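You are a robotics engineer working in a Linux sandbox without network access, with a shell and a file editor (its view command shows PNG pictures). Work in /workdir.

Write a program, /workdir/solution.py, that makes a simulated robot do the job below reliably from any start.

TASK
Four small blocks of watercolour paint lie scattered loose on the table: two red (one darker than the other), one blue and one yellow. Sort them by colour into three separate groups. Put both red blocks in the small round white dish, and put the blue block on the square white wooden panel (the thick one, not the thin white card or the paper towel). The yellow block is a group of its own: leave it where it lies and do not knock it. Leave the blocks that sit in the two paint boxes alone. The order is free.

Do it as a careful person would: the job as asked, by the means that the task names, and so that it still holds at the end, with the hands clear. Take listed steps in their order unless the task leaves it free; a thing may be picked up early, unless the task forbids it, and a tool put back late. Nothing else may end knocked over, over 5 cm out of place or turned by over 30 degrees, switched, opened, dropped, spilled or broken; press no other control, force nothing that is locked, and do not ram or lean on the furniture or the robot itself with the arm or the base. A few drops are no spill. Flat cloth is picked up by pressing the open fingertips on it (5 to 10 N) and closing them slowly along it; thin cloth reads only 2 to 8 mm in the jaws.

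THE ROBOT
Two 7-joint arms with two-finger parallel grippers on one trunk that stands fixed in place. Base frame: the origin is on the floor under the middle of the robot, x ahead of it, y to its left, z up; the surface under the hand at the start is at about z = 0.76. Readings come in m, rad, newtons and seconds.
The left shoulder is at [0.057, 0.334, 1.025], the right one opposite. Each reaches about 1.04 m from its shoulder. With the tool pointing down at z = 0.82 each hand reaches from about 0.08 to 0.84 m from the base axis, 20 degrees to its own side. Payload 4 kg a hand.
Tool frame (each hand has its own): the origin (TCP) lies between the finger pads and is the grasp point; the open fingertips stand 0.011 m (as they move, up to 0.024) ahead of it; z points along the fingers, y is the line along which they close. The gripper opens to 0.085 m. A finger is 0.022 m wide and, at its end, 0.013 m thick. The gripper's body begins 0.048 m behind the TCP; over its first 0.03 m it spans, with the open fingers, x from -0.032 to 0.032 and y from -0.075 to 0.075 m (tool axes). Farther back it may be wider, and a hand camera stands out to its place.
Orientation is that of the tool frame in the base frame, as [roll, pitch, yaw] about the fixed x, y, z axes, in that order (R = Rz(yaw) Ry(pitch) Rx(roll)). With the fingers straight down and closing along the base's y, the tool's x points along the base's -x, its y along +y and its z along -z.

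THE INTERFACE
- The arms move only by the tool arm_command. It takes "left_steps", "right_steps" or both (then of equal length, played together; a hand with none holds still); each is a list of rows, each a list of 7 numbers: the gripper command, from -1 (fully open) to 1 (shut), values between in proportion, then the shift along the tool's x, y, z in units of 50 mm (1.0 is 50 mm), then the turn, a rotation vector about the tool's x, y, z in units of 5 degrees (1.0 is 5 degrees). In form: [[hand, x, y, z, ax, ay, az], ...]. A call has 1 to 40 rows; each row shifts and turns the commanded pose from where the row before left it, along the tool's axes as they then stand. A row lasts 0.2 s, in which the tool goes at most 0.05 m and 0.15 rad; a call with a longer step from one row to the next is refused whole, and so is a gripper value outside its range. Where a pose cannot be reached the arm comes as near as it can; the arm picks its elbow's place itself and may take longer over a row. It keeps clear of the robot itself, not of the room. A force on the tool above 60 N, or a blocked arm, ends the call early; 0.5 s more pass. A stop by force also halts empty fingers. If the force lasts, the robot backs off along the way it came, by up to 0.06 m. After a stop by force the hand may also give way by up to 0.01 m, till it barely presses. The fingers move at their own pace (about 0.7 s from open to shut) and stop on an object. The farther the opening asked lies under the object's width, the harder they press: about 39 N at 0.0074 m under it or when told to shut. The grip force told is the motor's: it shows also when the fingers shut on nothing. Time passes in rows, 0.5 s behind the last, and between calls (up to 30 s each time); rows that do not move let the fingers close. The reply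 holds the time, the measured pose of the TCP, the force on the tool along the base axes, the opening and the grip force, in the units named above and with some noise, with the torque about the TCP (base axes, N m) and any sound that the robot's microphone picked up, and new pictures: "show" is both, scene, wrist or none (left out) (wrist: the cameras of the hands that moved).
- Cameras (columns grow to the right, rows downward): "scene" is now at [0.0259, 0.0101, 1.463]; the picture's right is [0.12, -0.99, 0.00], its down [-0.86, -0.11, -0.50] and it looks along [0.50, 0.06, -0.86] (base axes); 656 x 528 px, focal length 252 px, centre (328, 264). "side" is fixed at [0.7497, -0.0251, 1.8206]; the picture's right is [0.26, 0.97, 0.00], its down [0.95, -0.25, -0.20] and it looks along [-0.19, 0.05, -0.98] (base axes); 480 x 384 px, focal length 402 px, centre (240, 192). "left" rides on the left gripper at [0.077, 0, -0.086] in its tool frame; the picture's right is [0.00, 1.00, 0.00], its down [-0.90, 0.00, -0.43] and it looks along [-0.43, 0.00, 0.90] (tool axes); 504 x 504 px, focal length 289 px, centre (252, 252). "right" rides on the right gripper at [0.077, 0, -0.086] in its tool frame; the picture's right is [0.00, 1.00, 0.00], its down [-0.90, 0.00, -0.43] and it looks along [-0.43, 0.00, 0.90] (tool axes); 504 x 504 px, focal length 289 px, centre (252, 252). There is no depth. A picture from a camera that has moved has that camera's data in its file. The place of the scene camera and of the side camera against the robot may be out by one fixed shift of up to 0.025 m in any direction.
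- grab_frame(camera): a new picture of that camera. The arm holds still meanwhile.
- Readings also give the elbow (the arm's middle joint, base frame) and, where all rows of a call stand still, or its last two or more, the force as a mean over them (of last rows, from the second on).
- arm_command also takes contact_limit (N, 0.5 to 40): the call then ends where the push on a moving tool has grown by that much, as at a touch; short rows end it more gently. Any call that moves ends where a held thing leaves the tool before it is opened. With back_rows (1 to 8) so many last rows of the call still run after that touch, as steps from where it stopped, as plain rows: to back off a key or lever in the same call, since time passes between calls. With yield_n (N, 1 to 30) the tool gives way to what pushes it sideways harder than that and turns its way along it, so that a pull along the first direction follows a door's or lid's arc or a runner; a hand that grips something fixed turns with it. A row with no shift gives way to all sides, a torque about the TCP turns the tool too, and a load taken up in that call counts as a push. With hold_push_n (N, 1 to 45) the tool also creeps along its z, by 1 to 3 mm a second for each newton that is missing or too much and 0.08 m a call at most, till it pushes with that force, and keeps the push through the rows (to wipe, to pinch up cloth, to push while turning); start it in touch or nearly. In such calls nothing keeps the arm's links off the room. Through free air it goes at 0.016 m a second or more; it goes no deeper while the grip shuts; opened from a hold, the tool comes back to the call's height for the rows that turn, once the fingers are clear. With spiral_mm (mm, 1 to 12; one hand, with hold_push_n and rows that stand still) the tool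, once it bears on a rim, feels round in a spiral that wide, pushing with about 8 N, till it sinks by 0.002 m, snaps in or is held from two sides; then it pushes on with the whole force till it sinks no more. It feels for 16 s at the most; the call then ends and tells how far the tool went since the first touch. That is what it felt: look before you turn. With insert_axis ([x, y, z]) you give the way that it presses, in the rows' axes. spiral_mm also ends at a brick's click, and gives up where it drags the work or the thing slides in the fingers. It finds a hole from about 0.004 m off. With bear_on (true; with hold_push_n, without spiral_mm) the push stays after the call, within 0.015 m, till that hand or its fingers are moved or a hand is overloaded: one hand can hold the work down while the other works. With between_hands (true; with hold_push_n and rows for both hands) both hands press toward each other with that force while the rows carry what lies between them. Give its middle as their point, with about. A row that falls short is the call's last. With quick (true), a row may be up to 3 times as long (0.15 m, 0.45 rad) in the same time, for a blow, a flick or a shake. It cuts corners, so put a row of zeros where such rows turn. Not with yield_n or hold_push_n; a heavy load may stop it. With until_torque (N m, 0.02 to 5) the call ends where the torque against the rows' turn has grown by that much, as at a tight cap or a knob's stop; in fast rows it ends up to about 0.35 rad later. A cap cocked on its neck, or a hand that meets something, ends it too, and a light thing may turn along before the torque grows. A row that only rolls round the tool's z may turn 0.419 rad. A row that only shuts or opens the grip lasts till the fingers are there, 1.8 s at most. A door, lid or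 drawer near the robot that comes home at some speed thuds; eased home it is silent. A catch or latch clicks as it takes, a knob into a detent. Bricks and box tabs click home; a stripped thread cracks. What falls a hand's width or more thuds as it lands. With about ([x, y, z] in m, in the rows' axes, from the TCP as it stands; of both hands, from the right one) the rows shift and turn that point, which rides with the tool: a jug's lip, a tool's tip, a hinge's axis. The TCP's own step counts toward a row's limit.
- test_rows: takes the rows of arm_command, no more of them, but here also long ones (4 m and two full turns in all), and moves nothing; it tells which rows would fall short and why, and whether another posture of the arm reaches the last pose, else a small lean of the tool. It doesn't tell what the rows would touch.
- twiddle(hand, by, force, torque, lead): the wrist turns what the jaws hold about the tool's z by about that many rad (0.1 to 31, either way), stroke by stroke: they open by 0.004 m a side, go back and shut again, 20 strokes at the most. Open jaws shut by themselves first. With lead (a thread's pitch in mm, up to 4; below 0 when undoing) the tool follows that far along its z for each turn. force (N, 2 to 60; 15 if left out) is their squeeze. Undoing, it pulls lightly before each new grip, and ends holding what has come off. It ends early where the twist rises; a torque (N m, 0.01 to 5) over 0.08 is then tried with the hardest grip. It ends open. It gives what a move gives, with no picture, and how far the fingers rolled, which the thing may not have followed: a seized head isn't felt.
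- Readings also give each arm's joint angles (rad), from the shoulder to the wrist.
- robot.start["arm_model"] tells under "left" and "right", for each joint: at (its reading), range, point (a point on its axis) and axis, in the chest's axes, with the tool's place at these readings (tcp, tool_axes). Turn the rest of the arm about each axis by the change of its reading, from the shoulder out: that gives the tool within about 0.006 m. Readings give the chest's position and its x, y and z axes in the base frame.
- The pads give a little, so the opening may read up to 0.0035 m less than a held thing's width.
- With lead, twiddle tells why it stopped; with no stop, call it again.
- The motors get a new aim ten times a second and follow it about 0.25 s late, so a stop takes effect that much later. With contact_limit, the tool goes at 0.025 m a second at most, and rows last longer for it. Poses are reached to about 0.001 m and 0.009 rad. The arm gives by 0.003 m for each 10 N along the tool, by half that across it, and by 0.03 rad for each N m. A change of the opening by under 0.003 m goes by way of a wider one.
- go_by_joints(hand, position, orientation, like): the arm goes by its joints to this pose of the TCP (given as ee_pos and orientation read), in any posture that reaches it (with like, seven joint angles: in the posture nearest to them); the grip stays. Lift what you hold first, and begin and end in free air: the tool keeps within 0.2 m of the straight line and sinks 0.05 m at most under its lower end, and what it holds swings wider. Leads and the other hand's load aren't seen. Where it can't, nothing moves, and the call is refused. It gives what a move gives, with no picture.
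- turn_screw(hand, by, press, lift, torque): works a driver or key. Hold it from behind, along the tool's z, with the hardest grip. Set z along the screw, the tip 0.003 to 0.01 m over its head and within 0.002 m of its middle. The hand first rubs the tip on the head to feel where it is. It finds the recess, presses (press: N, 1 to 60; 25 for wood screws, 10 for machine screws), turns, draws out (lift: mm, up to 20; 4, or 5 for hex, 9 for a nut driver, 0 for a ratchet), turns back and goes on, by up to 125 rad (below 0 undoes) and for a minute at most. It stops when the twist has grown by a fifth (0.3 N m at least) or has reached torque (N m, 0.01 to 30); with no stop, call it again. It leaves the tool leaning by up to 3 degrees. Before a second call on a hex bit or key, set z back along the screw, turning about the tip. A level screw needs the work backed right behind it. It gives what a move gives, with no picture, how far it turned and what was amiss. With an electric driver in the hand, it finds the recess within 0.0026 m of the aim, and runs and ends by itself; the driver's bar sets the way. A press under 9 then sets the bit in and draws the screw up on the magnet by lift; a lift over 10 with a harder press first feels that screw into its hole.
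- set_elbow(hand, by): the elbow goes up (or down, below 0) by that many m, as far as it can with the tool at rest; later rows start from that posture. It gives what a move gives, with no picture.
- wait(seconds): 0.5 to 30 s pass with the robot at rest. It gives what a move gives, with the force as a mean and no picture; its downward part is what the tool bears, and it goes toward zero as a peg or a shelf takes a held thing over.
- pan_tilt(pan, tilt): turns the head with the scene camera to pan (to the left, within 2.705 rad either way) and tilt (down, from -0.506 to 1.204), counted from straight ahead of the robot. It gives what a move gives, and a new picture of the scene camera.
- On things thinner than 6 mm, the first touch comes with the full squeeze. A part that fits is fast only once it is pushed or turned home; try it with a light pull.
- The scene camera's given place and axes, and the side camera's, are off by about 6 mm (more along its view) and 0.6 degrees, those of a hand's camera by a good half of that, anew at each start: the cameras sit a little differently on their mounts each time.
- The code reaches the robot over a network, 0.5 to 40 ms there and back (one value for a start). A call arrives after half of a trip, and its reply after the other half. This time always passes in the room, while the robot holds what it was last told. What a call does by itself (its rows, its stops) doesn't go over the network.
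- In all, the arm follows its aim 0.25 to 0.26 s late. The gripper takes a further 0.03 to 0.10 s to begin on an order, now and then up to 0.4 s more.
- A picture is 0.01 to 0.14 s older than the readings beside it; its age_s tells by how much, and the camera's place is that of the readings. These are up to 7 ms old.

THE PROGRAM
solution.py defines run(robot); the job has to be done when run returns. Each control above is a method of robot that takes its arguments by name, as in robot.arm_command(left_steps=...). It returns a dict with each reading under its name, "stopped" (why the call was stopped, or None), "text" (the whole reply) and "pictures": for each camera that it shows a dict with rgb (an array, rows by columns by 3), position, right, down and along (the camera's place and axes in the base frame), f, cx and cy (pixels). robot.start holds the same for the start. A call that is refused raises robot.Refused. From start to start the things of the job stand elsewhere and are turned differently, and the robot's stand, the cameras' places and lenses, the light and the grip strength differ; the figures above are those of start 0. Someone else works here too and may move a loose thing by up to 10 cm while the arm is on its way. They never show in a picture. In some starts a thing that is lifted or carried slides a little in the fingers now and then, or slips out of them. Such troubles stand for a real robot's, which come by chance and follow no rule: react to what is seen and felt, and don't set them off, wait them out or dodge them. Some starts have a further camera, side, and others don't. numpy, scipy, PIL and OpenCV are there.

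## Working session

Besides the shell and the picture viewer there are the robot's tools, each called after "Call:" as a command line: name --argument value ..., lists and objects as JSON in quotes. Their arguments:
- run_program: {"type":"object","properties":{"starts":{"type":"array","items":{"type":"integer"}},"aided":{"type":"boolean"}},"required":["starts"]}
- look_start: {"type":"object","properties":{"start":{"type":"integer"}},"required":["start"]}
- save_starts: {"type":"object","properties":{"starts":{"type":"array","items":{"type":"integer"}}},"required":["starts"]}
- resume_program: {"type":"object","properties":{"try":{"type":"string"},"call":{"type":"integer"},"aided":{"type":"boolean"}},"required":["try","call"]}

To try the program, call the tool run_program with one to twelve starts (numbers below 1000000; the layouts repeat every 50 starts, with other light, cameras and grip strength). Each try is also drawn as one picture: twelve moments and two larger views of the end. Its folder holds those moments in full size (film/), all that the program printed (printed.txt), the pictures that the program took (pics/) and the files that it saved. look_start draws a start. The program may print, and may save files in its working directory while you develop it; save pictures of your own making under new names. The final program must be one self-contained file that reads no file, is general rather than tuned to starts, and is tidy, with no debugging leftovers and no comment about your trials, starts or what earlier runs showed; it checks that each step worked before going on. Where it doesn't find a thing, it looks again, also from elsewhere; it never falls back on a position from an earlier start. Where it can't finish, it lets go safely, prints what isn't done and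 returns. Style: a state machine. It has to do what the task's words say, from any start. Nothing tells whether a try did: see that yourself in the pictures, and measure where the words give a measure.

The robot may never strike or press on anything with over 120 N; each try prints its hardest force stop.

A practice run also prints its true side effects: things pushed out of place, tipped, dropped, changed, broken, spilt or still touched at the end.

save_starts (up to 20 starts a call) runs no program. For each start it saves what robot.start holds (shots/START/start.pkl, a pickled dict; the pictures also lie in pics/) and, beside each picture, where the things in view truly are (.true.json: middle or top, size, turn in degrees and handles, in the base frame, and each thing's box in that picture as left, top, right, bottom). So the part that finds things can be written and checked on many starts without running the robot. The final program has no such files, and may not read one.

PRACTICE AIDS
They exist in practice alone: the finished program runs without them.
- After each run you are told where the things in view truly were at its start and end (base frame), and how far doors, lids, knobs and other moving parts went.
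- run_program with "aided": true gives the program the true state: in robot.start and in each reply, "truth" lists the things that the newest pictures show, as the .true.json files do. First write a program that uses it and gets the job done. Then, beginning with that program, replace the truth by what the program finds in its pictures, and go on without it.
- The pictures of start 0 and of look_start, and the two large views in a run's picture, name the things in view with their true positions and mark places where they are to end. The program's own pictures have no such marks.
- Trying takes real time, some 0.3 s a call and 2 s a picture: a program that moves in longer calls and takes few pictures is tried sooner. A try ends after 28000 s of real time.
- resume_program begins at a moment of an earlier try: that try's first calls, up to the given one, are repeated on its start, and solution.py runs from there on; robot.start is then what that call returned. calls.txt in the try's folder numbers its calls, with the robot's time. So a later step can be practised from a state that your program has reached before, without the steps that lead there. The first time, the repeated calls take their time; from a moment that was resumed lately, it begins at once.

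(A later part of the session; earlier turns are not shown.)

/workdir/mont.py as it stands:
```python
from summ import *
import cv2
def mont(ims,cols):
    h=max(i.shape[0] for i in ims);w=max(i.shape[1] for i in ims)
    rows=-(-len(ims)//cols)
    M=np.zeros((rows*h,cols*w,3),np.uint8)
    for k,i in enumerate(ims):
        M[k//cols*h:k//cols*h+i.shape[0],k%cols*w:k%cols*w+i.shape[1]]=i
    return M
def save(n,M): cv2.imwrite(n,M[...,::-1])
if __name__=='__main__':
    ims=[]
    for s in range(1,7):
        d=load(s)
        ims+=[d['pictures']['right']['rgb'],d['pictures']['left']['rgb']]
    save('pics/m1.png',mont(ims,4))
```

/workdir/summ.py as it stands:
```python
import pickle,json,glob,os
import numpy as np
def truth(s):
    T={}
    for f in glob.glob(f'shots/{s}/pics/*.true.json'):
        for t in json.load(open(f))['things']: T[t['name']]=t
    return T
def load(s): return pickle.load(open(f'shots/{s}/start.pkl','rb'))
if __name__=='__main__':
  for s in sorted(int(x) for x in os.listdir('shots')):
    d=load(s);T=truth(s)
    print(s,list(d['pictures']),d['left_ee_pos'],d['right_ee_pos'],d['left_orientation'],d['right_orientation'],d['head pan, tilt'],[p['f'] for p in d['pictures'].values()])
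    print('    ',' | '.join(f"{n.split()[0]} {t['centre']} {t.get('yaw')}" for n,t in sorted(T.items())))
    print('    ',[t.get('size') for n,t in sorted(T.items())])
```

```bash
cd /workdir; grep -E "^(left t|right t|grip)" runs/004_start0/printed.txt | sed 's/the force on the tool changed.*as the tool got/F/' | cut -c1-150; ls runs/004_start0; python3 - <<'E'
from mont import *
S=pickle.load(open('runs/004_start0/shots.pkl','rb'))
print([s['tag'] for s in S])
save('pics/m3.png',mont([s['pic']['rgb'] for s in S[:8]],4))
save('pics/m4.png',mont([s['pic']['rgb'] for s in S[8:] if s['tag'] in('hover','near','goal','after')],4))
E
```

```text
left t 18.6 err mm [2.4 1.5 1.8] rad 0.0052 z 1.0218 None [-0.4, -0.3, 0.9] 0.0851 0.1 [0.037, 0.349, -0.599, 1.681, 0.571, 0.862, -0.885]
left t 21.7 err mm [-1.8  0.3 -0.6] rad 0.0029 z 0.9494 None [-0.4, 0.4, -0.2] 0.0851 0.1 [0.08, 0.712, -0.391, 1.194, 0.368, 1.271, -1.487]
left t 25.7 err mm [-0.4 -2.2 -0.3] rad 0.0057 z 0.9497 None [0.1, 0.0, -0.1] 0.0851 0.1 [-0.445, 0.819, -0.948, 1.264, 0.593, 1.288, 0.552]
left t 28.1 err mm [-0.1  1.6  0.2] rad 0.0079 z 1.0202 None [0.1, 0.7, -0.1] 0.0851 0.1 [-1.037, 0.363, -0.915, 1.759, 0.293, 0.731, 0.035]
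right t 30.3 err mm [-1.7 -1.6  0.6] rad 0.0055 z 1.0206 None [0.7, -0.1, 0.7] 0.0852 0.2 [0.03, 0.34, -0.607, 1.698, 0.578, 0.853, -0.897]
right t 32.8 err mm [0.3 1.7 0.8] rad 0.0052 z 0.9508 None [1.0, -1.2, 0.4] 0.0852 0.2 [-0.229, 0.819, -0.895, 1.218, 0.581, 1.286, 0.401]
right t 36.8 err mm [2.8 1.2 0.1] rad 0.0061 z 0.9501 None [0.2, -0.3, 0.3] 0.0852 0.0 [-0.082, 0.668, -0.344, 1.262, 0.323, 1.215, -1.293]
right t 39.4 err mm [-4.3 -1.8  2.6] rad 0.0022 z 1.0226 None [0.3, -0.2, -0.5] 0.0852 0.0 [-1.054, 0.354, -0.927, 1.761, 0.279, 0.74, 0.052]
left t 43.1 err mm [ 2.3 -1.1  0.4] rad 0.0056 z 0.9004 None [0.0, -0.1, 0.1] 0.0851 0.0 [0.168, 0.916, -0.829, 1.162, 0.653, 1.321, 0.082]
left t 45.1 err mm [-2.7  1.7  1. ] rad 0.0028 z 0.821 None [-0.5, 0.3, 0.4] 0.0851 0.0 [0.154, 1.002, -0.799, 1.283, 0.723, 1.147, 0.024]
grip 0.042 46.3 0.0423 0.1 [1.1, 0.1, 0.3] [0.5582, 0.0358, 0.8208]
left t 47.2 err mm [ 1.  -1.3 -1. ] rad 0.0041 z 0.794 None [0.0, -0.1, -0.5] 0.0423 0.2 [0.168, 1.044, -0.775, 1.283, 0.74, 1.103, 0.017]
left t 50.8 err mm [0.6 0.  7.2] rad 0.0028 z 0.7822 stopped in row 15 (left hand): F [0.4, -0.3, 1.1] 0.0423 0.0 [0.169, 1.056, -0.763, 1.293, 0.747,
left t 51.5 err mm [-0.2 -0.9 -0.9] rad 0.0058 z 0.7851 None [0.9, -0.3, -1.2] 0.0423 0.0 [0.176, 1.052, -0.759, 1.286, 0.744, 1.091, 0.005]
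grip 0.0 54.0 0.0212 38.7 [0.7, 0.6, 2.5] [0.5608, 0.033, 0.7864]
left t 55.1 err mm [ 0.1  0.6 -0.8] rad 0.0048 z 0.8392 None [-0.4, 0.1, 0.1] 0.0212 38.6 [0.168, 0.977, -0.787, 1.248, 0.688, 1.187, 0.047]
left t 57.7 err mm [ 3.3 -0.1 -3. ] rad 0.0059 z 0.877 None [-0.5, 0.1, 0.7] 0.0212 38.9 [-0.367, 0.904, -0.604, 1.141, 0.487, 1.232, -0.208]
left t 58.7 err mm [ 1.  -2.8  1.4] rad 0.0067 z 0.8114 None [0.6, 0.2, 0.4] 0.0212 38.6 [-0.351, 1.018, -0.574, 1.121, 0.538, 1.143, -0.215]
left t 62.9 err mm [-2.3  0.9 15.9] rad 0.0051 z 0.7959 stopped in row 18 (left hand): F [1.0, -1.0, 1.3] 0.0212 39.1 [-0.365, 1.031, -0.567, 1.147, 0
grip 0.028 63.9 0.0278 0.0 [-0.8, 0.5, -1.2] [0.6687, 0.398, 0.7961]
left t 65.0 err mm [ 0.7 -2.1  1. ] rad 0.004 z 0.881 None [0.1, 0.2, 0.2] 0.0278 0.1 [-0.33, 0.934, -0.581, 1.047, 0.48, 1.281, -0.194]
grip 0.085 66.4 0.0852 0.0 [-0.9, 0.4, 0.0] [0.6717, 0.3825, 0.8812]
left t 68.8 err mm [-1.2 -1.  -0.8] rad 0.0041 z 0.8992 None [-0.9, -0.4, 0.7] 0.0852 0.0 [-0.248, 0.944, -0.791, 1.077, 0.634, 1.349, 0.581]
left t 69.8 err mm [-0.6 -1.3  0.1] rad 0.0055 z 0.8201 None [-1.3, -0.6, 0.6] 0.0852 0.0 [-0.251, 1.035, -0.757, 1.169, 0.693, 1.19, 0.527]
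grip 0.042 71.0 0.0425 0.1 [0.5, 0.0, 0.4] [0.6599, 0.2828, 0.8194]
left t 71.8 err mm [1.1 1.1 1.1] rad 0.0024 z 0.7961 None [-0.2, -0.6, 0.4] 0.0425 0.0 [-0.253, 1.066, -0.74, 1.182, 0.705, 1.145, 0.525]
left t 75.5 err mm [1.2 1.4 7.2] rad 0.0024 z 0.7822 stopped in row 16 (left hand): F [-0.4, 0.7, 1.8] 0.0425 0.0 [-0.257, 1.089, -0.745, 1.19, 0.728,
left t 76.5 err mm [-0.6  0.9 -0.2] rad 0.0024 z 0.7858 None [0.7, 0.2, 0.0] 0.0425 0.0 [-0.258, 1.08, -0.747, 1.196, 0.726, 1.127, 0.51]
grip 0.0 77.6 0.0214 38.7 [0.0, 0.6, -0.3] [0.661, 0.2852, 0.7861]
left t 78.6 err mm [0.1 1.3 0.6] rad 0.0077 z 0.8406 None [-0.1, 0.9, -0.2] 0.0214 38.9 [-0.262, 1.011, -0.773, 1.148, 0.675, 1.229, 0.555]
left t 81.0 err mm [ 0.8 -0.9 -0.4] rad 0.0041 z 0.8796 None [-0.1, -0.4, -0.2] 0.0214 38.9 [-0.363, 0.885, -0.571, 1.159, 0.464, 1.222, -0.195]
left t 82.0 err mm [-1.1 -2.6  1.4] rad 0.0059 z 0.8114 None [-0.7, -0.2, -0.2] 0.0214 38.9 [-0.323, 1.002, -0.553, 1.148, 0.518, 1.124, -0.239]
left t 84.8 err mm [-1.3 -0.3 20.8] rad 0.0059 z 0.8008 stopped in row 11 (left hand): F [0.0, 0.3, 0.8] 0.0214 38.5 [-0.325, 1.016, -0.546, 1.155, 0.
grip 0.028 85.7 0.028 0.1 [0.2, -0.7, -0.2] [0.6677, 0.3786, 0.8007]
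left t 86.9 err mm [0.6 0.  1.8] rad 0.0036 z 0.8818 None [-0.1, -0.4, 0.0] 0.028 0.0 [-0.339, 0.927, -0.565, 1.054, 0.468, 1.276, -0.171]
grip 0.085 88.2 0.0853 0.0 [0.4, 0.8, 0.2] [0.6694, 0.3911, 0.8809]
left t 90.2 err mm [-2.7  1.8 -1.2] rad 0.0034 z 1.0188 None [0.5, 0.8, -0.6] 0.0853 0.2 [-0.904, 0.344, -0.764, 1.658, 0.227, 1.045, 0.098]
right t 93.4 err mm [0.2 1.3 2.4] rad 0.0062 z 0.9024 None [0.4, 0.6, 0.1] 0.0852 0.1 [0.401, 1.079, -0.691, 0.681, 0.599, 1.517, -0.272]
right t 94.6 err mm [ 0.2 -1.6 -2.1] rad 0.0056 z 0.8179 None [0.8, -1.1, -0.7] 0.0852 0.0 [0.358, 1.145, -0.693, 0.845, 0.644, 1.314, -0.33]
grip 0.042 95.8 0.042 0.1 [0.3, -0.4, 0.0] [0.6131, 0.0352, 0.8177]
right t 96.5 err mm [-0.7 -0.2  1.2] rad 0.0032 z 0.7962 None [0.1, 0.0, 1.3] 0.042 0.0 [0.361, 1.171, -0.679, 0.857, 0.648, 1.278, -0.337]
right t 100.2 err mm [0.1 1.2 7.5] rad 0.0047 z 0.7825 stopped in row 16 (right hand): F [0.2, -0.6, 0.9] 0.042 0.0 [0.367, 1.194, -0.67, 0.85, 0.649,
right t 101.0 err mm [-0.8 -0.1 -0.6] rad 0.0078 z 0.7854 None [-1.6, -0.2, 0.4] 0.042 0.1 [0.365, 1.187, -0.67, 0.855, 0.646, 1.267, -0.344]
grip 0.0 102.2 0.0211 38.9 [-0.1, 0.1, 0.0] [0.6123, 0.0366, 0.7858]
right t 103.2 err mm [-2.2  0.5 -0.5] rad 0.0039 z 0.8395 None [-0.9, 0.1, -2.0] 0.0211 38.8 [0.372, 1.117, -0.675, 0.822, 0.616, 1.353, -0.318]
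right t 105.8 err mm [4.1 1.2 1.8] rad 0.0052 z 0.8818 None [0.8, 0.9, 0.4] 0.0211 38.8 [-0.265, 0.951, -0.627, 1.028, 0.517, 1.302, -0.276]
right t 106.8 err mm [-0.4 -1.  -0.8] rad 0.0073 z 0.8092 None [-0.1, -0.3, 0.8] 0.0211 39.0 [-0.253, 1.065, -0.6, 1.033, 0.565, 1.189, -0.305]
right t 110.2 err mm [-1.5 -1.7 15.4] rad 0.0056 z 0.7954 stopped in row 15 (right hand): F [0.5, 0.3, -0.8] 0.0211 39.0 [-0.253, 1.079, -0.592, 1.047
grip 0.028 111.2 0.028 0.0 [-0.9, 0.3, 0.5] [0.6915, -0.3376, 0.7953]
right t 112.4 err mm [-1.1 -0.8  2.8] rad 0.0075 z 0.8828 None [-0.2, -0.5, -0.2] 0.028 0.0 [-0.248, 0.981, -0.613, 0.953, 0.508, 1.332, -0.251]
grip 0.085 113.7 0.085 0.1 [-0.1, 0.3, -0.1] [0.6921, -0.3363, 0.8822]
right t 115.9 err mm [-1.7  2.3 -0.8] rad 0.0043 z 1.0192 None [-0.5, 0.6, 0.2] 0.085 0.0 [-0.953, 0.36, -0.85, 1.663, 0.274, 1.044, 0.047]
calls.txt
film
film.png
pics
printed.txt
shots.pkl
solution.py
['survey', 'survey', 'survey', 'survey', 'survey', 'survey', 'survey', 'survey', 'hover', 'near', 'low', 'held', 'goal', 'set', 'after', 'hover', 'near', 'low', 'held', 'goal', 'set', 'after', 'hover', 'near', 'low', 'held', 'goal', 'set', 'after']
```

View /workdir/pics/m3.png

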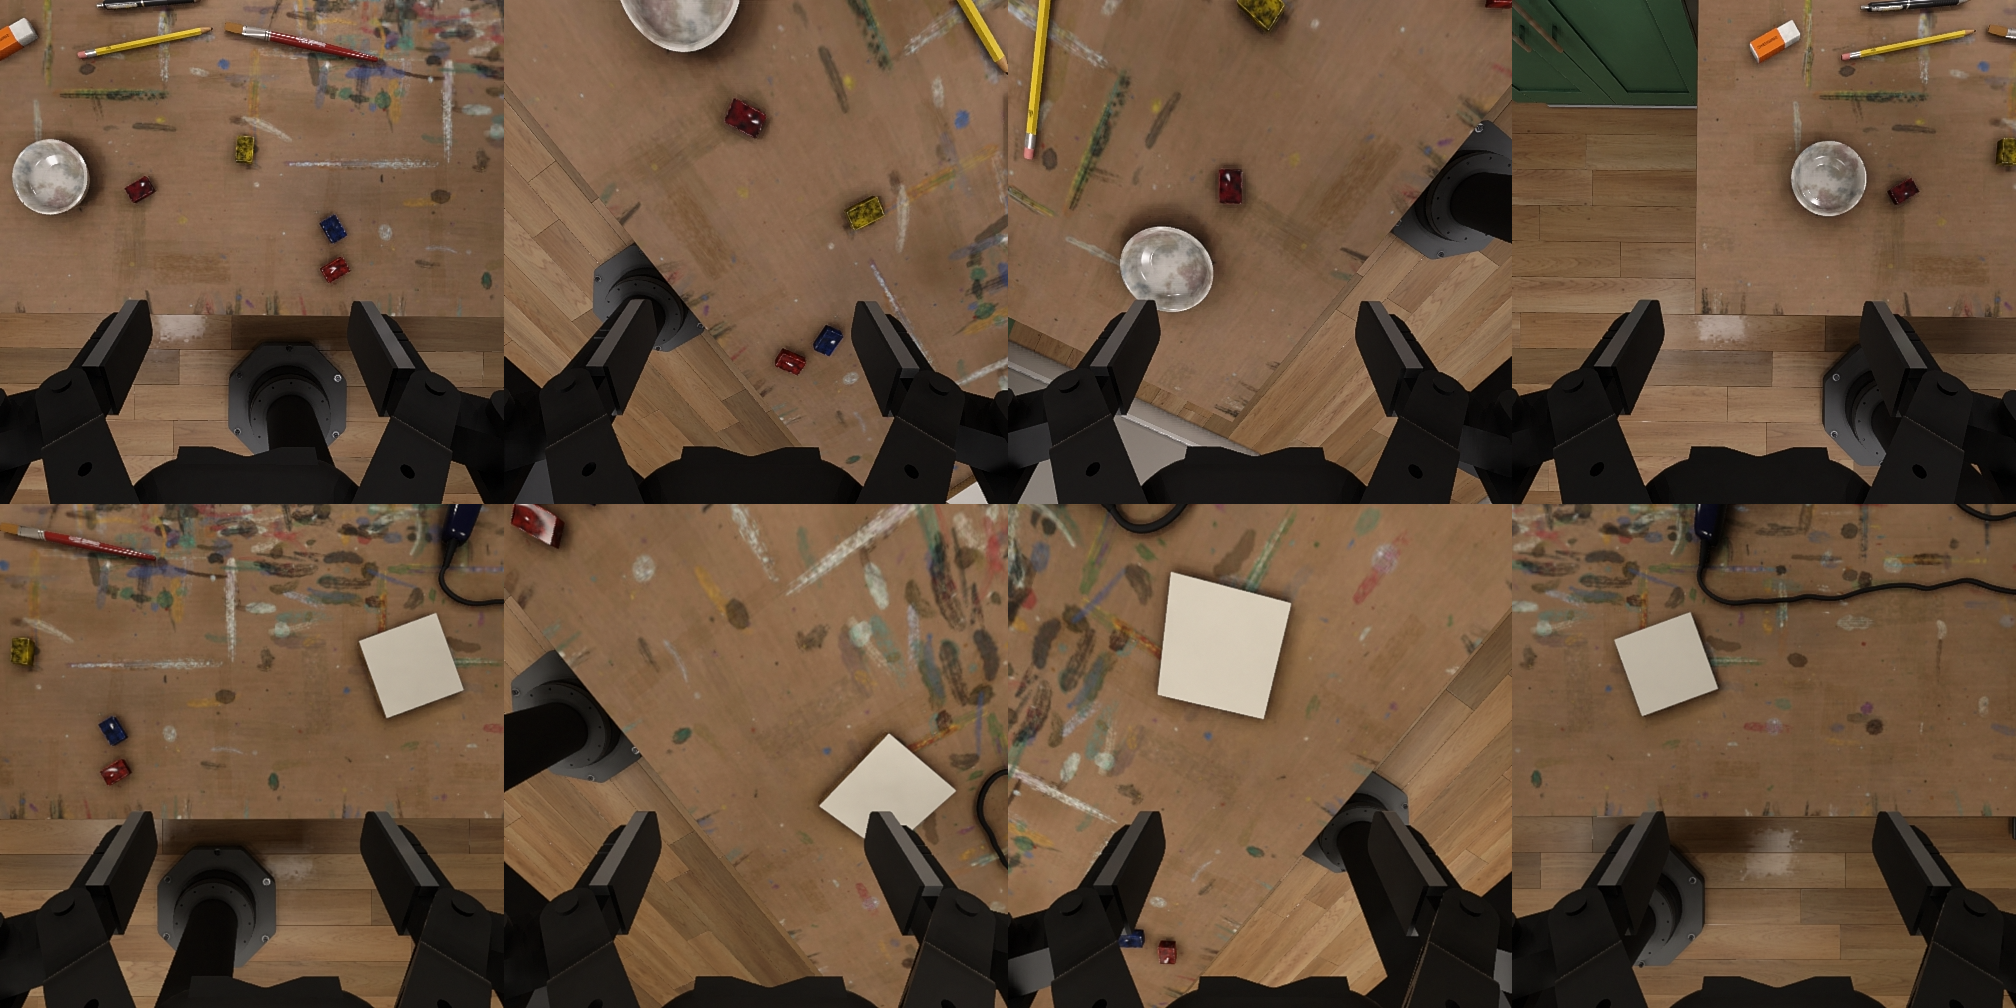

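View /workdir/pics/m4.png

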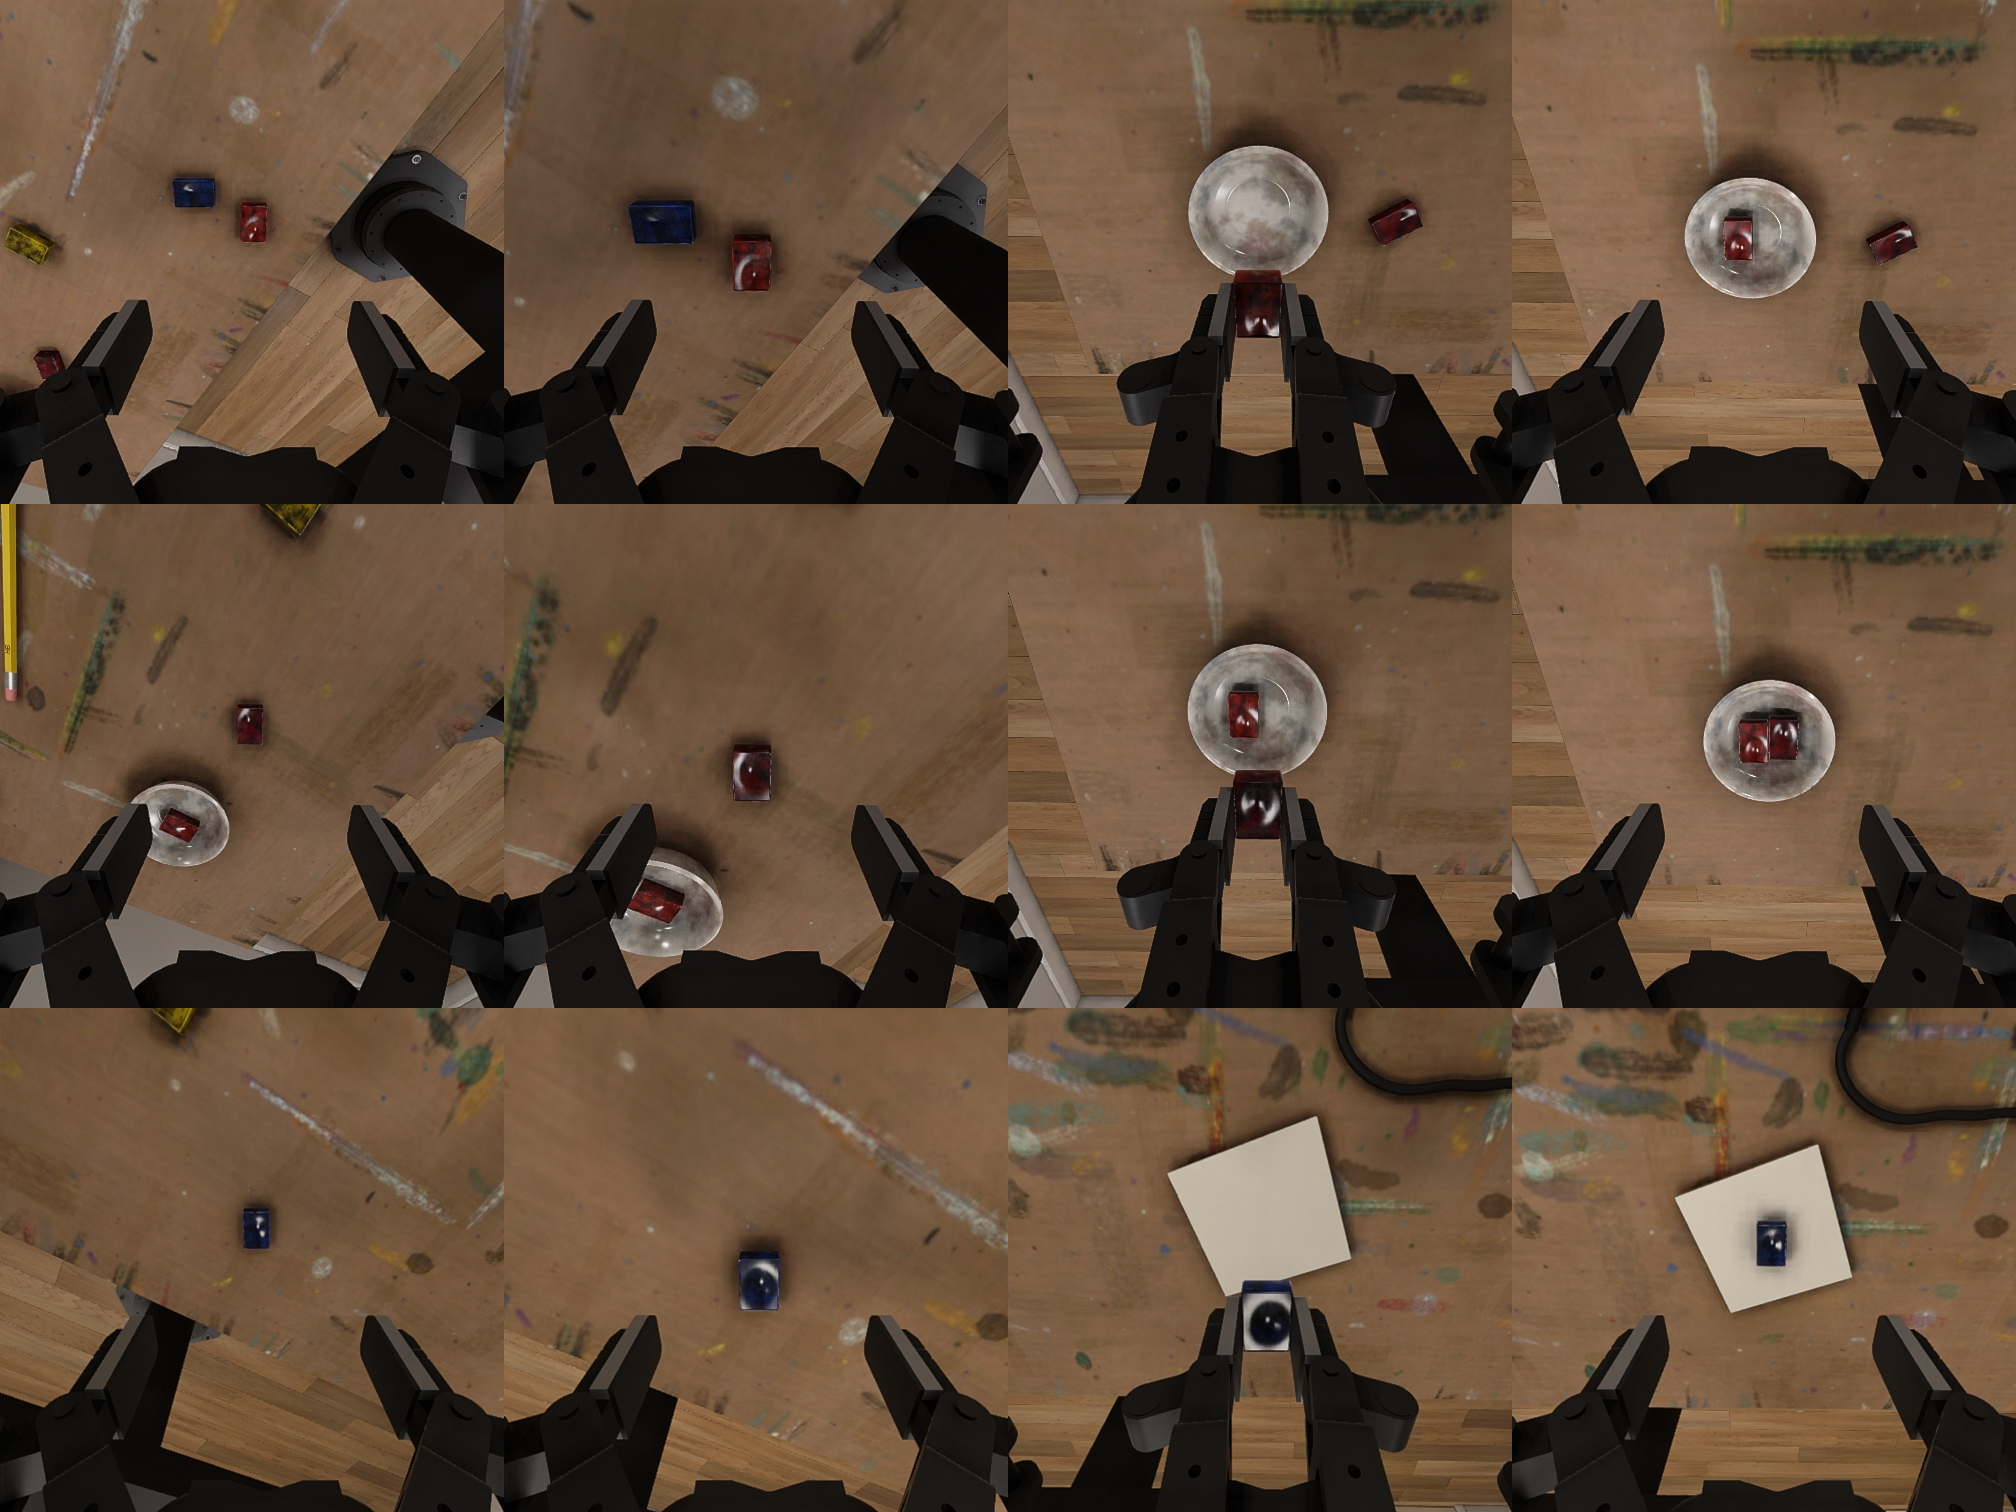

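```bash
cd /workdir; cat > crops.py <<'E'
from mont import *
def proj(p,P):
    d=np.asarray(P)-p['position'];z=d@p['along']
    return np.stack([p['cx']+p['f']*(d@p['right'])/z,p['cy']+p['f']*(d@p['down'])/z],-1)
rows={k:[] for k in('scarlet','crimson','cobalt','lemon','mixing')}
for s in range(30):
    d=load(s);T={n.split()[0]:t for n,t in truth(s).items()}
    for h in('left','right'):
        p=d['pictures'][h];im=p['rgb']
        med=np.median(im[250:400,170:330].reshape(-1,3),0)
        if s<30 and h=='left':print(s,med,np.round(med/med[1],2),im[470:,230:270].mean((0,1)).round(),end=' | ')
        for k in rows:
            u,v=proj(p,T[k]['centre']).astype(int);r=45 if k=='mixing' else 22
            if r<u<504-r and r<v<(504-r) and (v<290 or 165<u<340):
                rows[k].append(cv2.resize(im[v-r:v+r,u-r:u+r],(100,100),interpolation=cv2.INTER_CUBIC))
print({k:len(v) for k,v in rows.items()})
save('pics/m5.png',np.vstack([mont((v+[v[0]*0]*40)[:32],16) for v in rows.values()]))
E
python3 crops.py
```

```text
0 [131. 100.  75.] [1.31 1.   0.75] [22. 20. 19.] | 1 [124.  97.  75.] [1.28 1.   0.77] [20. 19. 18.] | 2 [137. 105.  81.] [1.3  1.   0.77] [26. 23. 23.] | 3 [118.  89.  71.] [1.33 1.   0.8 ] [18. 16. 15.] | 4 [150. 114.  88.] [1.32 1.   0.77] [28. 25. 24.] | 5 [123.  96.  73.] [1.28 1.   0.76] [102.  84.  69.] | 6 [121.  95.  76.] [1.27 1.   0.8 ] [20. 19. 19.] | 7 [126.  99.  80.] [1.27 1.   0.81] [22. 21. 21.] | 8 [120.  93.  68.] [1.29 1.   0.73] [22. 20. 18.] | 9 [164. 121.  91.] [1.36 1.   0.75] [27. 23. 21.] | 10 [125.  95.  72.] [1.32 1.   0.76] [20. 19. 18.] | 11 [138. 108.  83.] [1.28 1.   0.77] [22. 21. 20.] | 12 [124.  94.  72.] [1.32 1.   0.77] [64. 52. 44.] | 13 [128.  99.  77.] [1.29 1.   0.78] [24. 22. 21.] | 14 [82. 61. 42.] [1.34 1.   0.69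] [21. 19. 19.] | 15 [146. 112.  88.] [1.3  1.   0.79] [83. 75. 70.] | 16 [128. 100.  78.] [1.28 1.   0.78] [48. 40. 34.] | 17 [119.  91.  70.] [1.31 1.   0.77] [17. 15. 14.] | 18 [110.  85.  65.] [1.29 1.   0.76] [25. 23. 21.] | 19 [144. 109.  83.] [1.32 1.   0.76] [27. 24. 23.] | 20 [129. 103.  80.] [1.25 1.   0.78] [23. 22. 21.] | 21 [140. 107.  82.] [1.31 1.   0.77] [22. 20. 18.] | 22 [136. 107.  85.] [1.27 1.   0.79] [25. 23. 23.] | 23 [122.  90.  59.] [1.36 1.   0.66] [26. 24. 23.] | 24 [140. 105.  80.] [1.33 1.   0.76] [27. 24. 23.] | 25 [131. 101.  78.] [1.3  1.   0.77] [21. 20. 20.] | 26 [131.  99.  74.] [1.32 1.   0.75] [112.  90.  73.] | 27 [163. 127. 101.] [1.28 1.   0.8 ] [31. 29. 28.] | 28 [147. 103.  76.] [1.43 1.   0.74] [24. 19. 17.] | 29 [133. 103.  79.] [1.29 1.   0.77] [23. 22. 21.] | {'scarlet': 25, 'crimson': 21, 'cobalt': 21, 'lemon': 24, 'mixing': 25}
```

View /workdir/pics/m5.png

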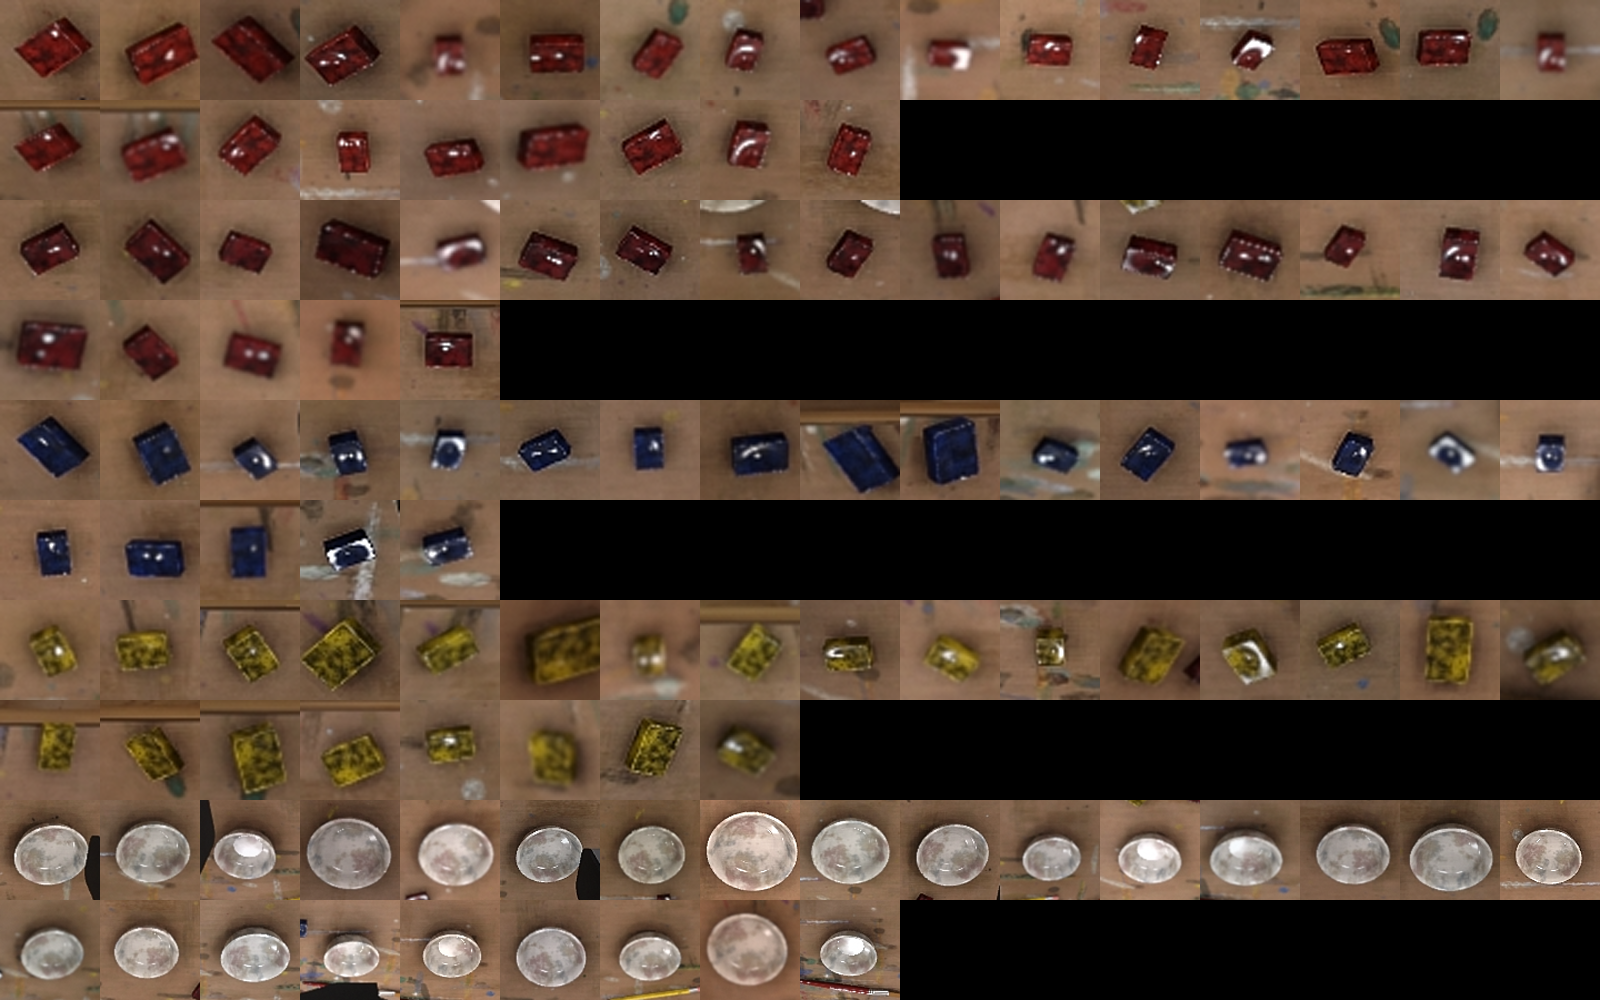

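```bash
cd /workdir; mkdir -p src; cp solution.py src/gather0.py; cat > src/a_head.py <<'E'
"""Sorts the loose paint blocks: both reds into the dish, the blue onto the panel.

The hand cameras find each thing by fitting its silhouette to a colour map. A state
machine (class Sorter) moves one block at a time and checks every step by sight or touch.
Lengths are in metres, angles in radians, places in the base frame.
"""
import itertools
from dataclasses import dataclass, replace

import cv2
import numpy as np
from scipy.optimize import least_squares
from scipy.spatial.transform import Rotation

# The things: sizes are (length, width, height).
TABLE_GUESS = 0.76
TABLE_COLOUR = np.array([131.0, 100.0, 76.0])
BLOCK_FLAT = (0.032, 0.021, 0.010)
BLOCK_TIPPED = ((0.032, 0.010, 0.021), (0.021, 0.010, 0.032))
DISH = (0.089, 0.089, 0.029)
DISH_FLOOR = 0.007
PANEL = (0.102, 0.102, 0.009)
COUNT = {"dish": 1, "panel": 1, "red": 2, "blue": 1, "yellow": 1}
GOAL = {"red": "dish", "blue": "panel"}
WORK_AREA = (np.array([0.35, -0.85]), np.array([0.97, 0.75]))

# The hands.
FULL_OPENING = 0.085
FINGER_HALF_WIDTH = 0.011
FINGER_THICKNESS = 0.013
UP = np.array([0.0, 0.0, 1.0])


def turn(vector):
    return Rotation.from_rotvec(vector).as_matrix()


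def heading(angle):
    return np.array([np.cos(angle), np.sin(angle)])


def bearing(vector):
    return float(np.arctan2(vector[1], vector[0]))


def wrap(angle, period=2 * np.pi):
    return (angle + period / 2) % period - period / 2


def length(vector):
    return float(np.linalg.norm(vector))


def ramp(value, zero_at, one_at):
    return np.clip((value - zero_at) / (one_at - zero_at), 0, 1)


E
cat > src/b_see.py <<'E'
# ---------------------------------------------------------------- seeing

@dataclass(eq=False)
class Thing:
    """A thing as last seen; yaw is the direction of its length, base its underside's z."""
    kind: str
    xy: np.ndarray
    yaw: float
    size: tuple
    base: float
    quality: float = 0.0

    @property
    def top(self):
        return self.base + self.size[2]

    def footprint(self):
        if self.kind == "dish":
            return self.xy + self.size[0] / 2 * heading(np.linspace(0, 2 * np.pi, 40)).T
        corners = np.array([[1, 1], [1, -1], [-1, -1], [-1, 1]]) * self.size[:2] / 2
        return self.xy + corners @ [heading(self.yaw), heading(self.yaw + np.pi / 2)]

    def solid(self):
        """Points whose convex hull is the thing."""
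        outline = self.footprint()
        foot = self.xy + (outline - self.xy) * (0.6 if self.kind == "dish" else 1.0)
        return np.vstack([np.c_[outline, np.full(len(outline), self.top)],
                          np.c_[foot, np.full(len(foot), self.base)]])

    def distance(self, points):
        """Distance of points from the footprint, negative inside it."""
        offset = np.asarray(points) - self.xy
        if self.kind == "dish":
            return np.linalg.norm(offset, axis=-1) - self.size[0] / 2
        axes = np.array([heading(self.yaw), heading(self.yaw + np.pi / 2)])
        excess = np.abs(offset @ axes.T) - np.array(self.size[:2]) / 2
        return np.linalg.norm(np.maximum(excess, 0), axis=-1) + np.minimum(excess.max(axis=-1), 0)

    def bears(self, xy):
        """Whether a block with its middle at xy rests in this dish or on this panel."""
        return self.distance(xy) < (-0.010 if self.kind == "dish" else 0.0)


class View:
    """A picture of a hand camera with its geometry and its colour maps."""

    def __init__(self, picture, hand_name, opening):
        self.picture = picture
        self.hand_name = hand_name
        self.focal = picture["f"]
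        self.centre = np.array([picture["cx"], picture["cy"]]) - 0.5
        self.set_mount(np.zeros(6))
        self.clear = self._past_fingers(opening)
        self.colour, self.unlike_table = self._colour_maps()

    def set_mount(self, mount):
        """Corrects the camera's given pose by a shift and a turn in its own axes."""
        axes = np.array([self.picture[name] for name in ("right", "down", "along")])
        self.position = self.picture["position"] + mount[:3] @ axes
        self.axes = turn(mount[3:]) @ axes

    def _past_fingers(self, opening):
        """1 where the camera sees past the gripper and what it holds, else 0."""
        rows, columns = np.indices(self.picture["rgb"].shape[:2])
        down = (rows - self.centre[1]) / self.focal
        aside = np.abs(columns - self.centre[0]) / self.focal
        if opening > 0.9 * FULL_OPENING:
            clear = (down < 0.12) | ((down < 0.58) & (aside < 0.29))
        else:
            clear = (down < 0.0) | ((down < 0.25) & (aside > 0.17 + 4.5 * opening))
        return clear.astype(np.float32)

    def _colour_maps(self):
        """How much each pixel looks like each kind of thing, with the table as grey card."""
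        rgb = cv2.GaussianBlur(self.picture["rgb"].astype(np.float32), (0, 0), 0.7)
        pixels = rgb[self.clear > 0][::7]
        brown = pixels[(pixels[:, 0] > 1.35 * pixels[:, 2]) & (pixels[:, 0] > 50)]
        table = np.median(brown if len(brown) > 500 else pixels, axis=0)
        rgb *= (TABLE_COLOUR / np.maximum(table, 1)).astype(np.float32)
        red, green, blue = np.moveaxis(np.log(rgb + 12), 2, 0)
        light = rgb.mean(axis=2)
        white = ramp(red - blue, 0.38, 0.26) * ramp(light, 50, 80)
        colour = {
            "red": ramp(red - green, 0.42, 0.62) * ramp(green - blue, 0.42, 0.26) * ramp(light, 125, 95),
            "blue": ramp(blue - red, 0.0, 0.25) * ramp(blue - green, 0.05, 0.2) * ramp(light, 115, 85),
            "yellow": ramp(green - blue, 0.48, 0.72) * ramp(red - green, 0.36, 0.24),
            "dish": white,
            "panel": white * ramp(light, 105, 130),
        }
        unlike_table = np.maximum(ramp(green - blue, 0.19, 0.10), ramp(light, 42, 28))
        return {kind: value * self.clear for kind, value in colour.items()}, unlike_table

    def project(self, points):
        local = (np.asarray(points) - self.position) @ self.axes.T
        return self.centre + self.focal * local[..., :2] / np.maximum(local[..., 2:], 1e-3)

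    def cast(self, pixels, z):
        """Where the rays through these pixels meet the level plane at z."""
        rays = np.c_[(pixels - self.centre) / self.focal, np.ones(len(pixels))] @ self.axes
        drop = np.minimum(rays[:, 2:], -1e-3)
        return self.position[:2] + rays[:, :2] * (z - self.position[2]) / drop

    def from_above(self, images, xs, ys, z):
        """The images redrawn on a grid in the plane at z: rows go with ys, columns with xs."""
        grid = np.stack(np.broadcast_arrays(xs[None, :], ys[:, None], z), axis=-1)
        lookup = self.project(grid).astype(np.float32)
        return [cv2.remap(image, lookup, None, cv2.INTER_LINEAR) for image in images]

    def silhouette(self, thing):
        return cv2.convexHull(self.project(thing.solid()).astype(np.float32))[:, 0]

    def shows(self, thing):
        pixels = np.round(self.silhouette(thing)).astype(int)
        if pixels.min() < 0 or (pixels >= self.clear.shape[::-1]).any():
            return False
        return bool(self.clear[pixels[:, 1], pixels[:, 0]].all())


def stencil(polygon, size, grow=0):
    image = np.zeros(size, np.uint8)
    corners = np.round(polygon * 16).astype(np.int32)
    cv2.fillConvexPoly(image, corners, 255, cv2.LINE_8, 4)
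    if grow:
        image = cv2.dilate(image, cv2.getStructuringElement(cv2.MORPH_ELLIPSE, (2 * grow + 1,) * 2))
    return image.astype(np.float32) / 255


def fit(view, guess, colour, least_seen):
    """The pose near a guess at which the thing's silhouette best matches the colour map.

    Glare and deep shadow count half as a block's colour; blocks count as dish or panel.
    """
    is_block = guess.kind not in GOAL.values()
    cell, slack, border = (0.0006, 28, 6) if is_block else (0.001, 32, 7)
    if is_block:
        body = np.maximum(colour, 0.65 * view.unlike_table)
    else:
        body = np.maximum(colour, 0.9 * (view.colour["red"] + view.colour["blue"]))

    def outline(thing):
        points = view.cast(view.silhouette(thing), thing.top)
        return (points - thing.xy) / cell

    half = int(np.linalg.norm(outline(guess), axis=1).max() * 1.15) + border + 1
    steps = np.arange(-half - slack, half + slack + 1) * cell
    evidence, paint, clear = view.from_above(
        [(2 * body - 1) * view.clear, colour, view.clear],
        guess.xy[0] + steps, guess.xy[1] + steps, guess.top)

    period = {"dish": 1, "panel": 90}.get(guess.kind, 180)
    best = None
    for yaw in np.radians(np.arange(0, period, 3)):
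        polygon = outline(replace(guess, yaw=yaw)) + half
        inside = stencil(polygon, (2 * half + 1,) * 2)
        ring = stencil(polygon, inside.shape, border) - inside
        score = (cv2.matchTemplate(evidence, inside / inside.sum(), cv2.TM_CCORR)
                 - 0.5 * cv2.matchTemplate(paint, ring / ring.sum(), cv2.TM_CCORR))
        score = cv2.GaussianBlur(score, (0, 0), 1.5)
        _, peak, _, place = cv2.minMaxLoc(score)
        if best is None or peak > best[0]:
            best = peak, yaw, place, inside, ring

    _, yaw, (column, row), inside, ring = best
    window = np.s_[row:row + 2 * half + 1, column:column + 2 * half + 1]
    seen_inside, seen_ring = (clear[window] * inside).sum(), (clear[window] * ring).sum()
    quality = 0.0
    if seen_inside > least_seen * inside.sum() and seen_ring > 0.8 * least_seen * ring.sum():
        filled = 0.5 + 0.5 * (evidence[window] * inside).sum() / seen_inside
        coloured = (paint[window] * inside).sum() / seen_inside
        spilt = (paint[window] * ring).sum() / seen_ring
        quality = filled * ramp(coloured, 0.1, 0.4) - spilt * (0.7 if guess.kind == "red" else 1.0)
    xy = guess.xy + (np.array([column, row]) - slack) * cell
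    return replace(guess, xy=xy, yaw=float(yaw), quality=float(quality))


def seeds(view, colour, z, spread, level):
    """The places in the work area where a colour is densest, the densest first."""
    cell = 0.002
    xs, ys = (np.arange(low, high, cell) for low, high in zip(*WORK_AREA))
    density = cv2.GaussianBlur(view.from_above([colour], xs, ys, z)[0], (0, 0), spread / cell)
    found = []
    while len(found) < 6:
        _, peak, _, (column, row) = cv2.minMaxLoc(density)
        if peak < level:
            break
        found.append(np.array([xs[column], ys[row]]))
        cv2.circle(density, (column, row), int(3 * spread / cell), 0, -1)
    return found


def find_goal(view, kind, table, least_seen=0.7):
    """The dish or the panel, as a list of one or none."""
    size = DISH if kind == "dish" else PANEL
    colour = view.colour[kind]
    fits = [fit(view, Thing(kind, xy, 0.0, size, table), colour, least_seen)
            for xy in seeds(view, colour, table + size[2], 0.025, 0.35)]
    return sorted((t for t in fits if t.quality > GOAL_QUALITY), key=lambda t: -t.quality)[:1]


def find_blocks(view, kind, table, supports):
    """The blocks of one colour, the best match first."""
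    colour = view.colour[kind].copy()
    found = []
    for xy in seeds(view, colour, table + BLOCK_FLAT[2], 0.006, 0.3):
        base = table
        for support in supports:
            if support.bears(xy):
                base = support.top if support.kind == "panel" else table + DISH_FLOOR
        block = fit(view, Thing(kind, xy, 0.0, BLOCK_FLAT, base), colour, 0.97)
        if 0.3 < block.quality < 0.8 and base == table:
            for size in BLOCK_TIPPED:
                tipped = fit(view, Thing(kind, xy, 0.0, size, base), colour, 0.97)
                if tipped.quality > max(block.quality + 0.08, 0.8):
                    block = tipped
        if block.quality > BLOCK_QUALITY and all(length(block.xy - t.xy) > 0.013 for t in found):
            found.append(block)
            colour *= 1 - stencil(view.silhouette(block), colour.shape, 1)
    return sorted(found, key=lambda t: -t.quality)[:COUNT[kind]]


def calibrate(views):
    """Each hand camera's mounting error and the table's height, from the table's own marks.

    Marks seen in two pictures must fall on the same spot of the table top.
    """
    sift = cv2.SIFT_create(1500, contrastThreshold=0.008)
    marks = []
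    for view in views:
        grey = cv2.cvtColor(view.picture["rgb"], cv2.COLOR_RGB2GRAY)
        points, looks = sift.detectAndCompute(grey, view.clear.astype(np.uint8))
        if len(points) > 1:
            marks.append((view, np.array([point.pt for point in points]) - 0.25, looks))
    pairs = []
    for (one, pixels1, looks1), (two, pixels2, looks2) in itertools.combinations(marks, 2):
        matches = cv2.BFMatcher(cv2.NORM_L2, crossCheck=True).match(looks1, looks2)
        first = pixels1[[match.queryIdx for match in matches]]
        second = pixels2[[match.trainIdx for match in matches]]
        apart = np.linalg.norm(one.cast(first, TABLE_GUESS) - two.cast(second, TABLE_GUESS), axis=1)
        near = apart < 0.03
        if near.sum() >= 8:
            pairs.append((one, first[near], two, second[near]))

    expected = np.array(([0.004] * 3 + [0.007] * 3) * 2 + [0.005])

    def unpack(values):
        values = values * expected
        return {"left": values[:6], "right": values[6:12]}, TABLE_GUESS + values[12]

    def misfit(values):
        mounts, table = unpack(values)
        for view in views:
            view.set_mount(mounts[view.hand_name])
        gaps = [(one.cast(first, table) - two.cast(second, table)).ravel() / 0.0006
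                for one, first, two, second in pairs]
        return np.concatenate(gaps + [values])

    values = np.zeros(len(expected))
    for loss in ("soft_l1", "cauchy"):
        values = least_squares(misfit, values, loss=loss, f_scale=1.5).x
    misfit(values)
    return unpack(values)


E
sed -i 's/^WORK_AREA = .*/&\nBLOCK_QUALITY = 0.55\nGOAL_QUALITY = 0.7/' src/a_head.py
cat src/a_head.py src/b_see.py > see.py
cat > t1.py <<'E'
from see import *
import pickle,time
np.set_printoptions(precision=4,suppress=True)
S=pickle.load(open('runs/004_start0/shots.pkl','rb'))
V=[View(s['pic'],s['hand'],s['width']) for s in S]
for idx in([0,1,2,3,4,5,6,7],[0,1,3,4,6,7],[0,2,3,4,5,7]):
    for v in V:v.set_mount(np.zeros(6))
    t=time.time();m,z=calibrate([V[i] for i in idx]);print(m,z,time.time()-t)
N={'red':['scarlet','crimson'],'blue':['cobalt'],'yellow':['lemon'],'dish':['mixing'],'panel':['white']}
for s,v in zip(S,V):
    v.set_mount(m[s['hand']]);t0=time.time()
    sup=find_goal(v,'dish',z)+find_goal(v,'panel',z)
    out=[]
    for t in sup+[b for k in('red','blue','yellow') for b in find_blocks(v,k,z,sup)]:
        tr=min((s['truth'][n] for n in N[t.kind]),key=lambda x:length(np.array(x['centre'][:2])-t.xy))
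        out.append(f"{t.kind} {np.round((t.xy-tr['centre'][:2])*1000,1)} {wrap(np.degrees(t.yaw)-tr['yaw']-90,90 if t.kind=='panel' else 180) if t.kind!='dish' else 0:.0f} q{t.quality:.2f}"+('T' if t.size in BLOCK_TIPPED else ''))
    print(s['tag'],s['hand'][0],f'{time.time()-t0:.1f}s',' | '.join(out))
E
python3 t1.py
```

```text
{'left': array([ 0.0012,  0.0011, -0.0028, -0.0035,  0.0015,  0.0103]), 'right': array([-0.0046, -0.002 ,  0.0016,  0.0018, -0.0029, -0.0014])} 0.7609447924071673 3.6709465980529785
{'left': array([-0.0027,  0.0006, -0.01  ,  0.0008, -0.0028,  0.0065]), 'right': array([-0.0019, -0.0004, -0.0042,  0.002 , -0.0008,  0.0002])} 0.766097817957154 2.2409827709198
{'left': array([-0.0014,  0.    ,  0.0021, -0.0029, -0.0021,  0.009 ]), 'right': array([-0.0011, -0.0036,  0.0083,  0.0005, -0.0008,  0.0006])} 0.7540224214707584 2.168699264526367
survey l 6.8s dish [-1.  1.] 0 q0.84 | red [0.6 0.8] -1 q0.86 | red [0.  2.2] -1 q0.80 | blue [1.  0.4] -1 q0.91 | yellow [0.8 1. ] 1 q0.83
survey l 4.2s red [-1.6 -1. ] -1 q0.87 | red [-2.6 -0.2] -1 q0.85 | yellow [-1.2 -1.6] 1 q0.84
survey l 4.0s dish [0. 0.] 0 q0.88 | red [0.2 1.8] -1 q0.85
survey l 5.6s dish [0. 2.] 0 q0.85 | red [0.2 2. ] 2 q0.84
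survey r 9.0s panel [ 3. -3.] 1 q0.94 | red [2. 1.] -1 q0.81 | blue [2.  1.2] 2 q0.89 | yellow [2.2 1.4] -2 q0.84
survey r 1.1s 
survey r 0.5s panel [-3.  0.] 1 q0.96
survey r 2.9s panel [3. 0.] 1 q0.95 | blue [ 264.8 -423.8] -43 q0.69
hover l 2.2s red [0. 3.] 2 q0.86 | blue [0.6 3.4] 2 q0.92 | yellow [0.2 4. ] -2 q0.86
near l 1.3s red [-0.2  3.6] 2 q0.82 | blue [0.2 4. ] 2 q0.94
low l 0.8s 
held l 0.8s blue [0.6 4. ] 2 q0.94
goal l 1.3s dish [-1.  1.] 0 q0.92 | panel [-35. 721.] -20 q0.73 | red [-2.4  0.6] -1 q0.84
set l 1.3s 
after l 2.1s dish [-2.  2.] 0 q0.84 | red [-2.4  0.4] -1 q0.79 | red [-4.6  2.4] -6 q0.78
hover l 3.1s red [-0.6  3. ] 2 q0.80
near l 1.4s red [-0.6  3.4] -1 q0.69
low l 0.2s 
held l 0.2s 
goal l 1.0s dish [-1.  3.] 0 q0.86 | red [-3.6  2.6] -3 q0.88
set l 0.2s 
after l 1.2s dish [-3.  2.] 0 q0.77 | red [-8.8 -4.2] -90 q0.66
hover r 0.9s blue [ 0. -1.] 2 q0.91
near r 0.7s blue [-0.6 -1.8] 2 q0.86
low r 0.2s 
held r 0.2s 
goal r 0.5s panel [-1.  0.] 1 q0.96
set r 0.5s 
after r 1.3s panel [-2. -1.] 1 q0.93 | blue [-2.2 -1.2] 3 q0.89
```

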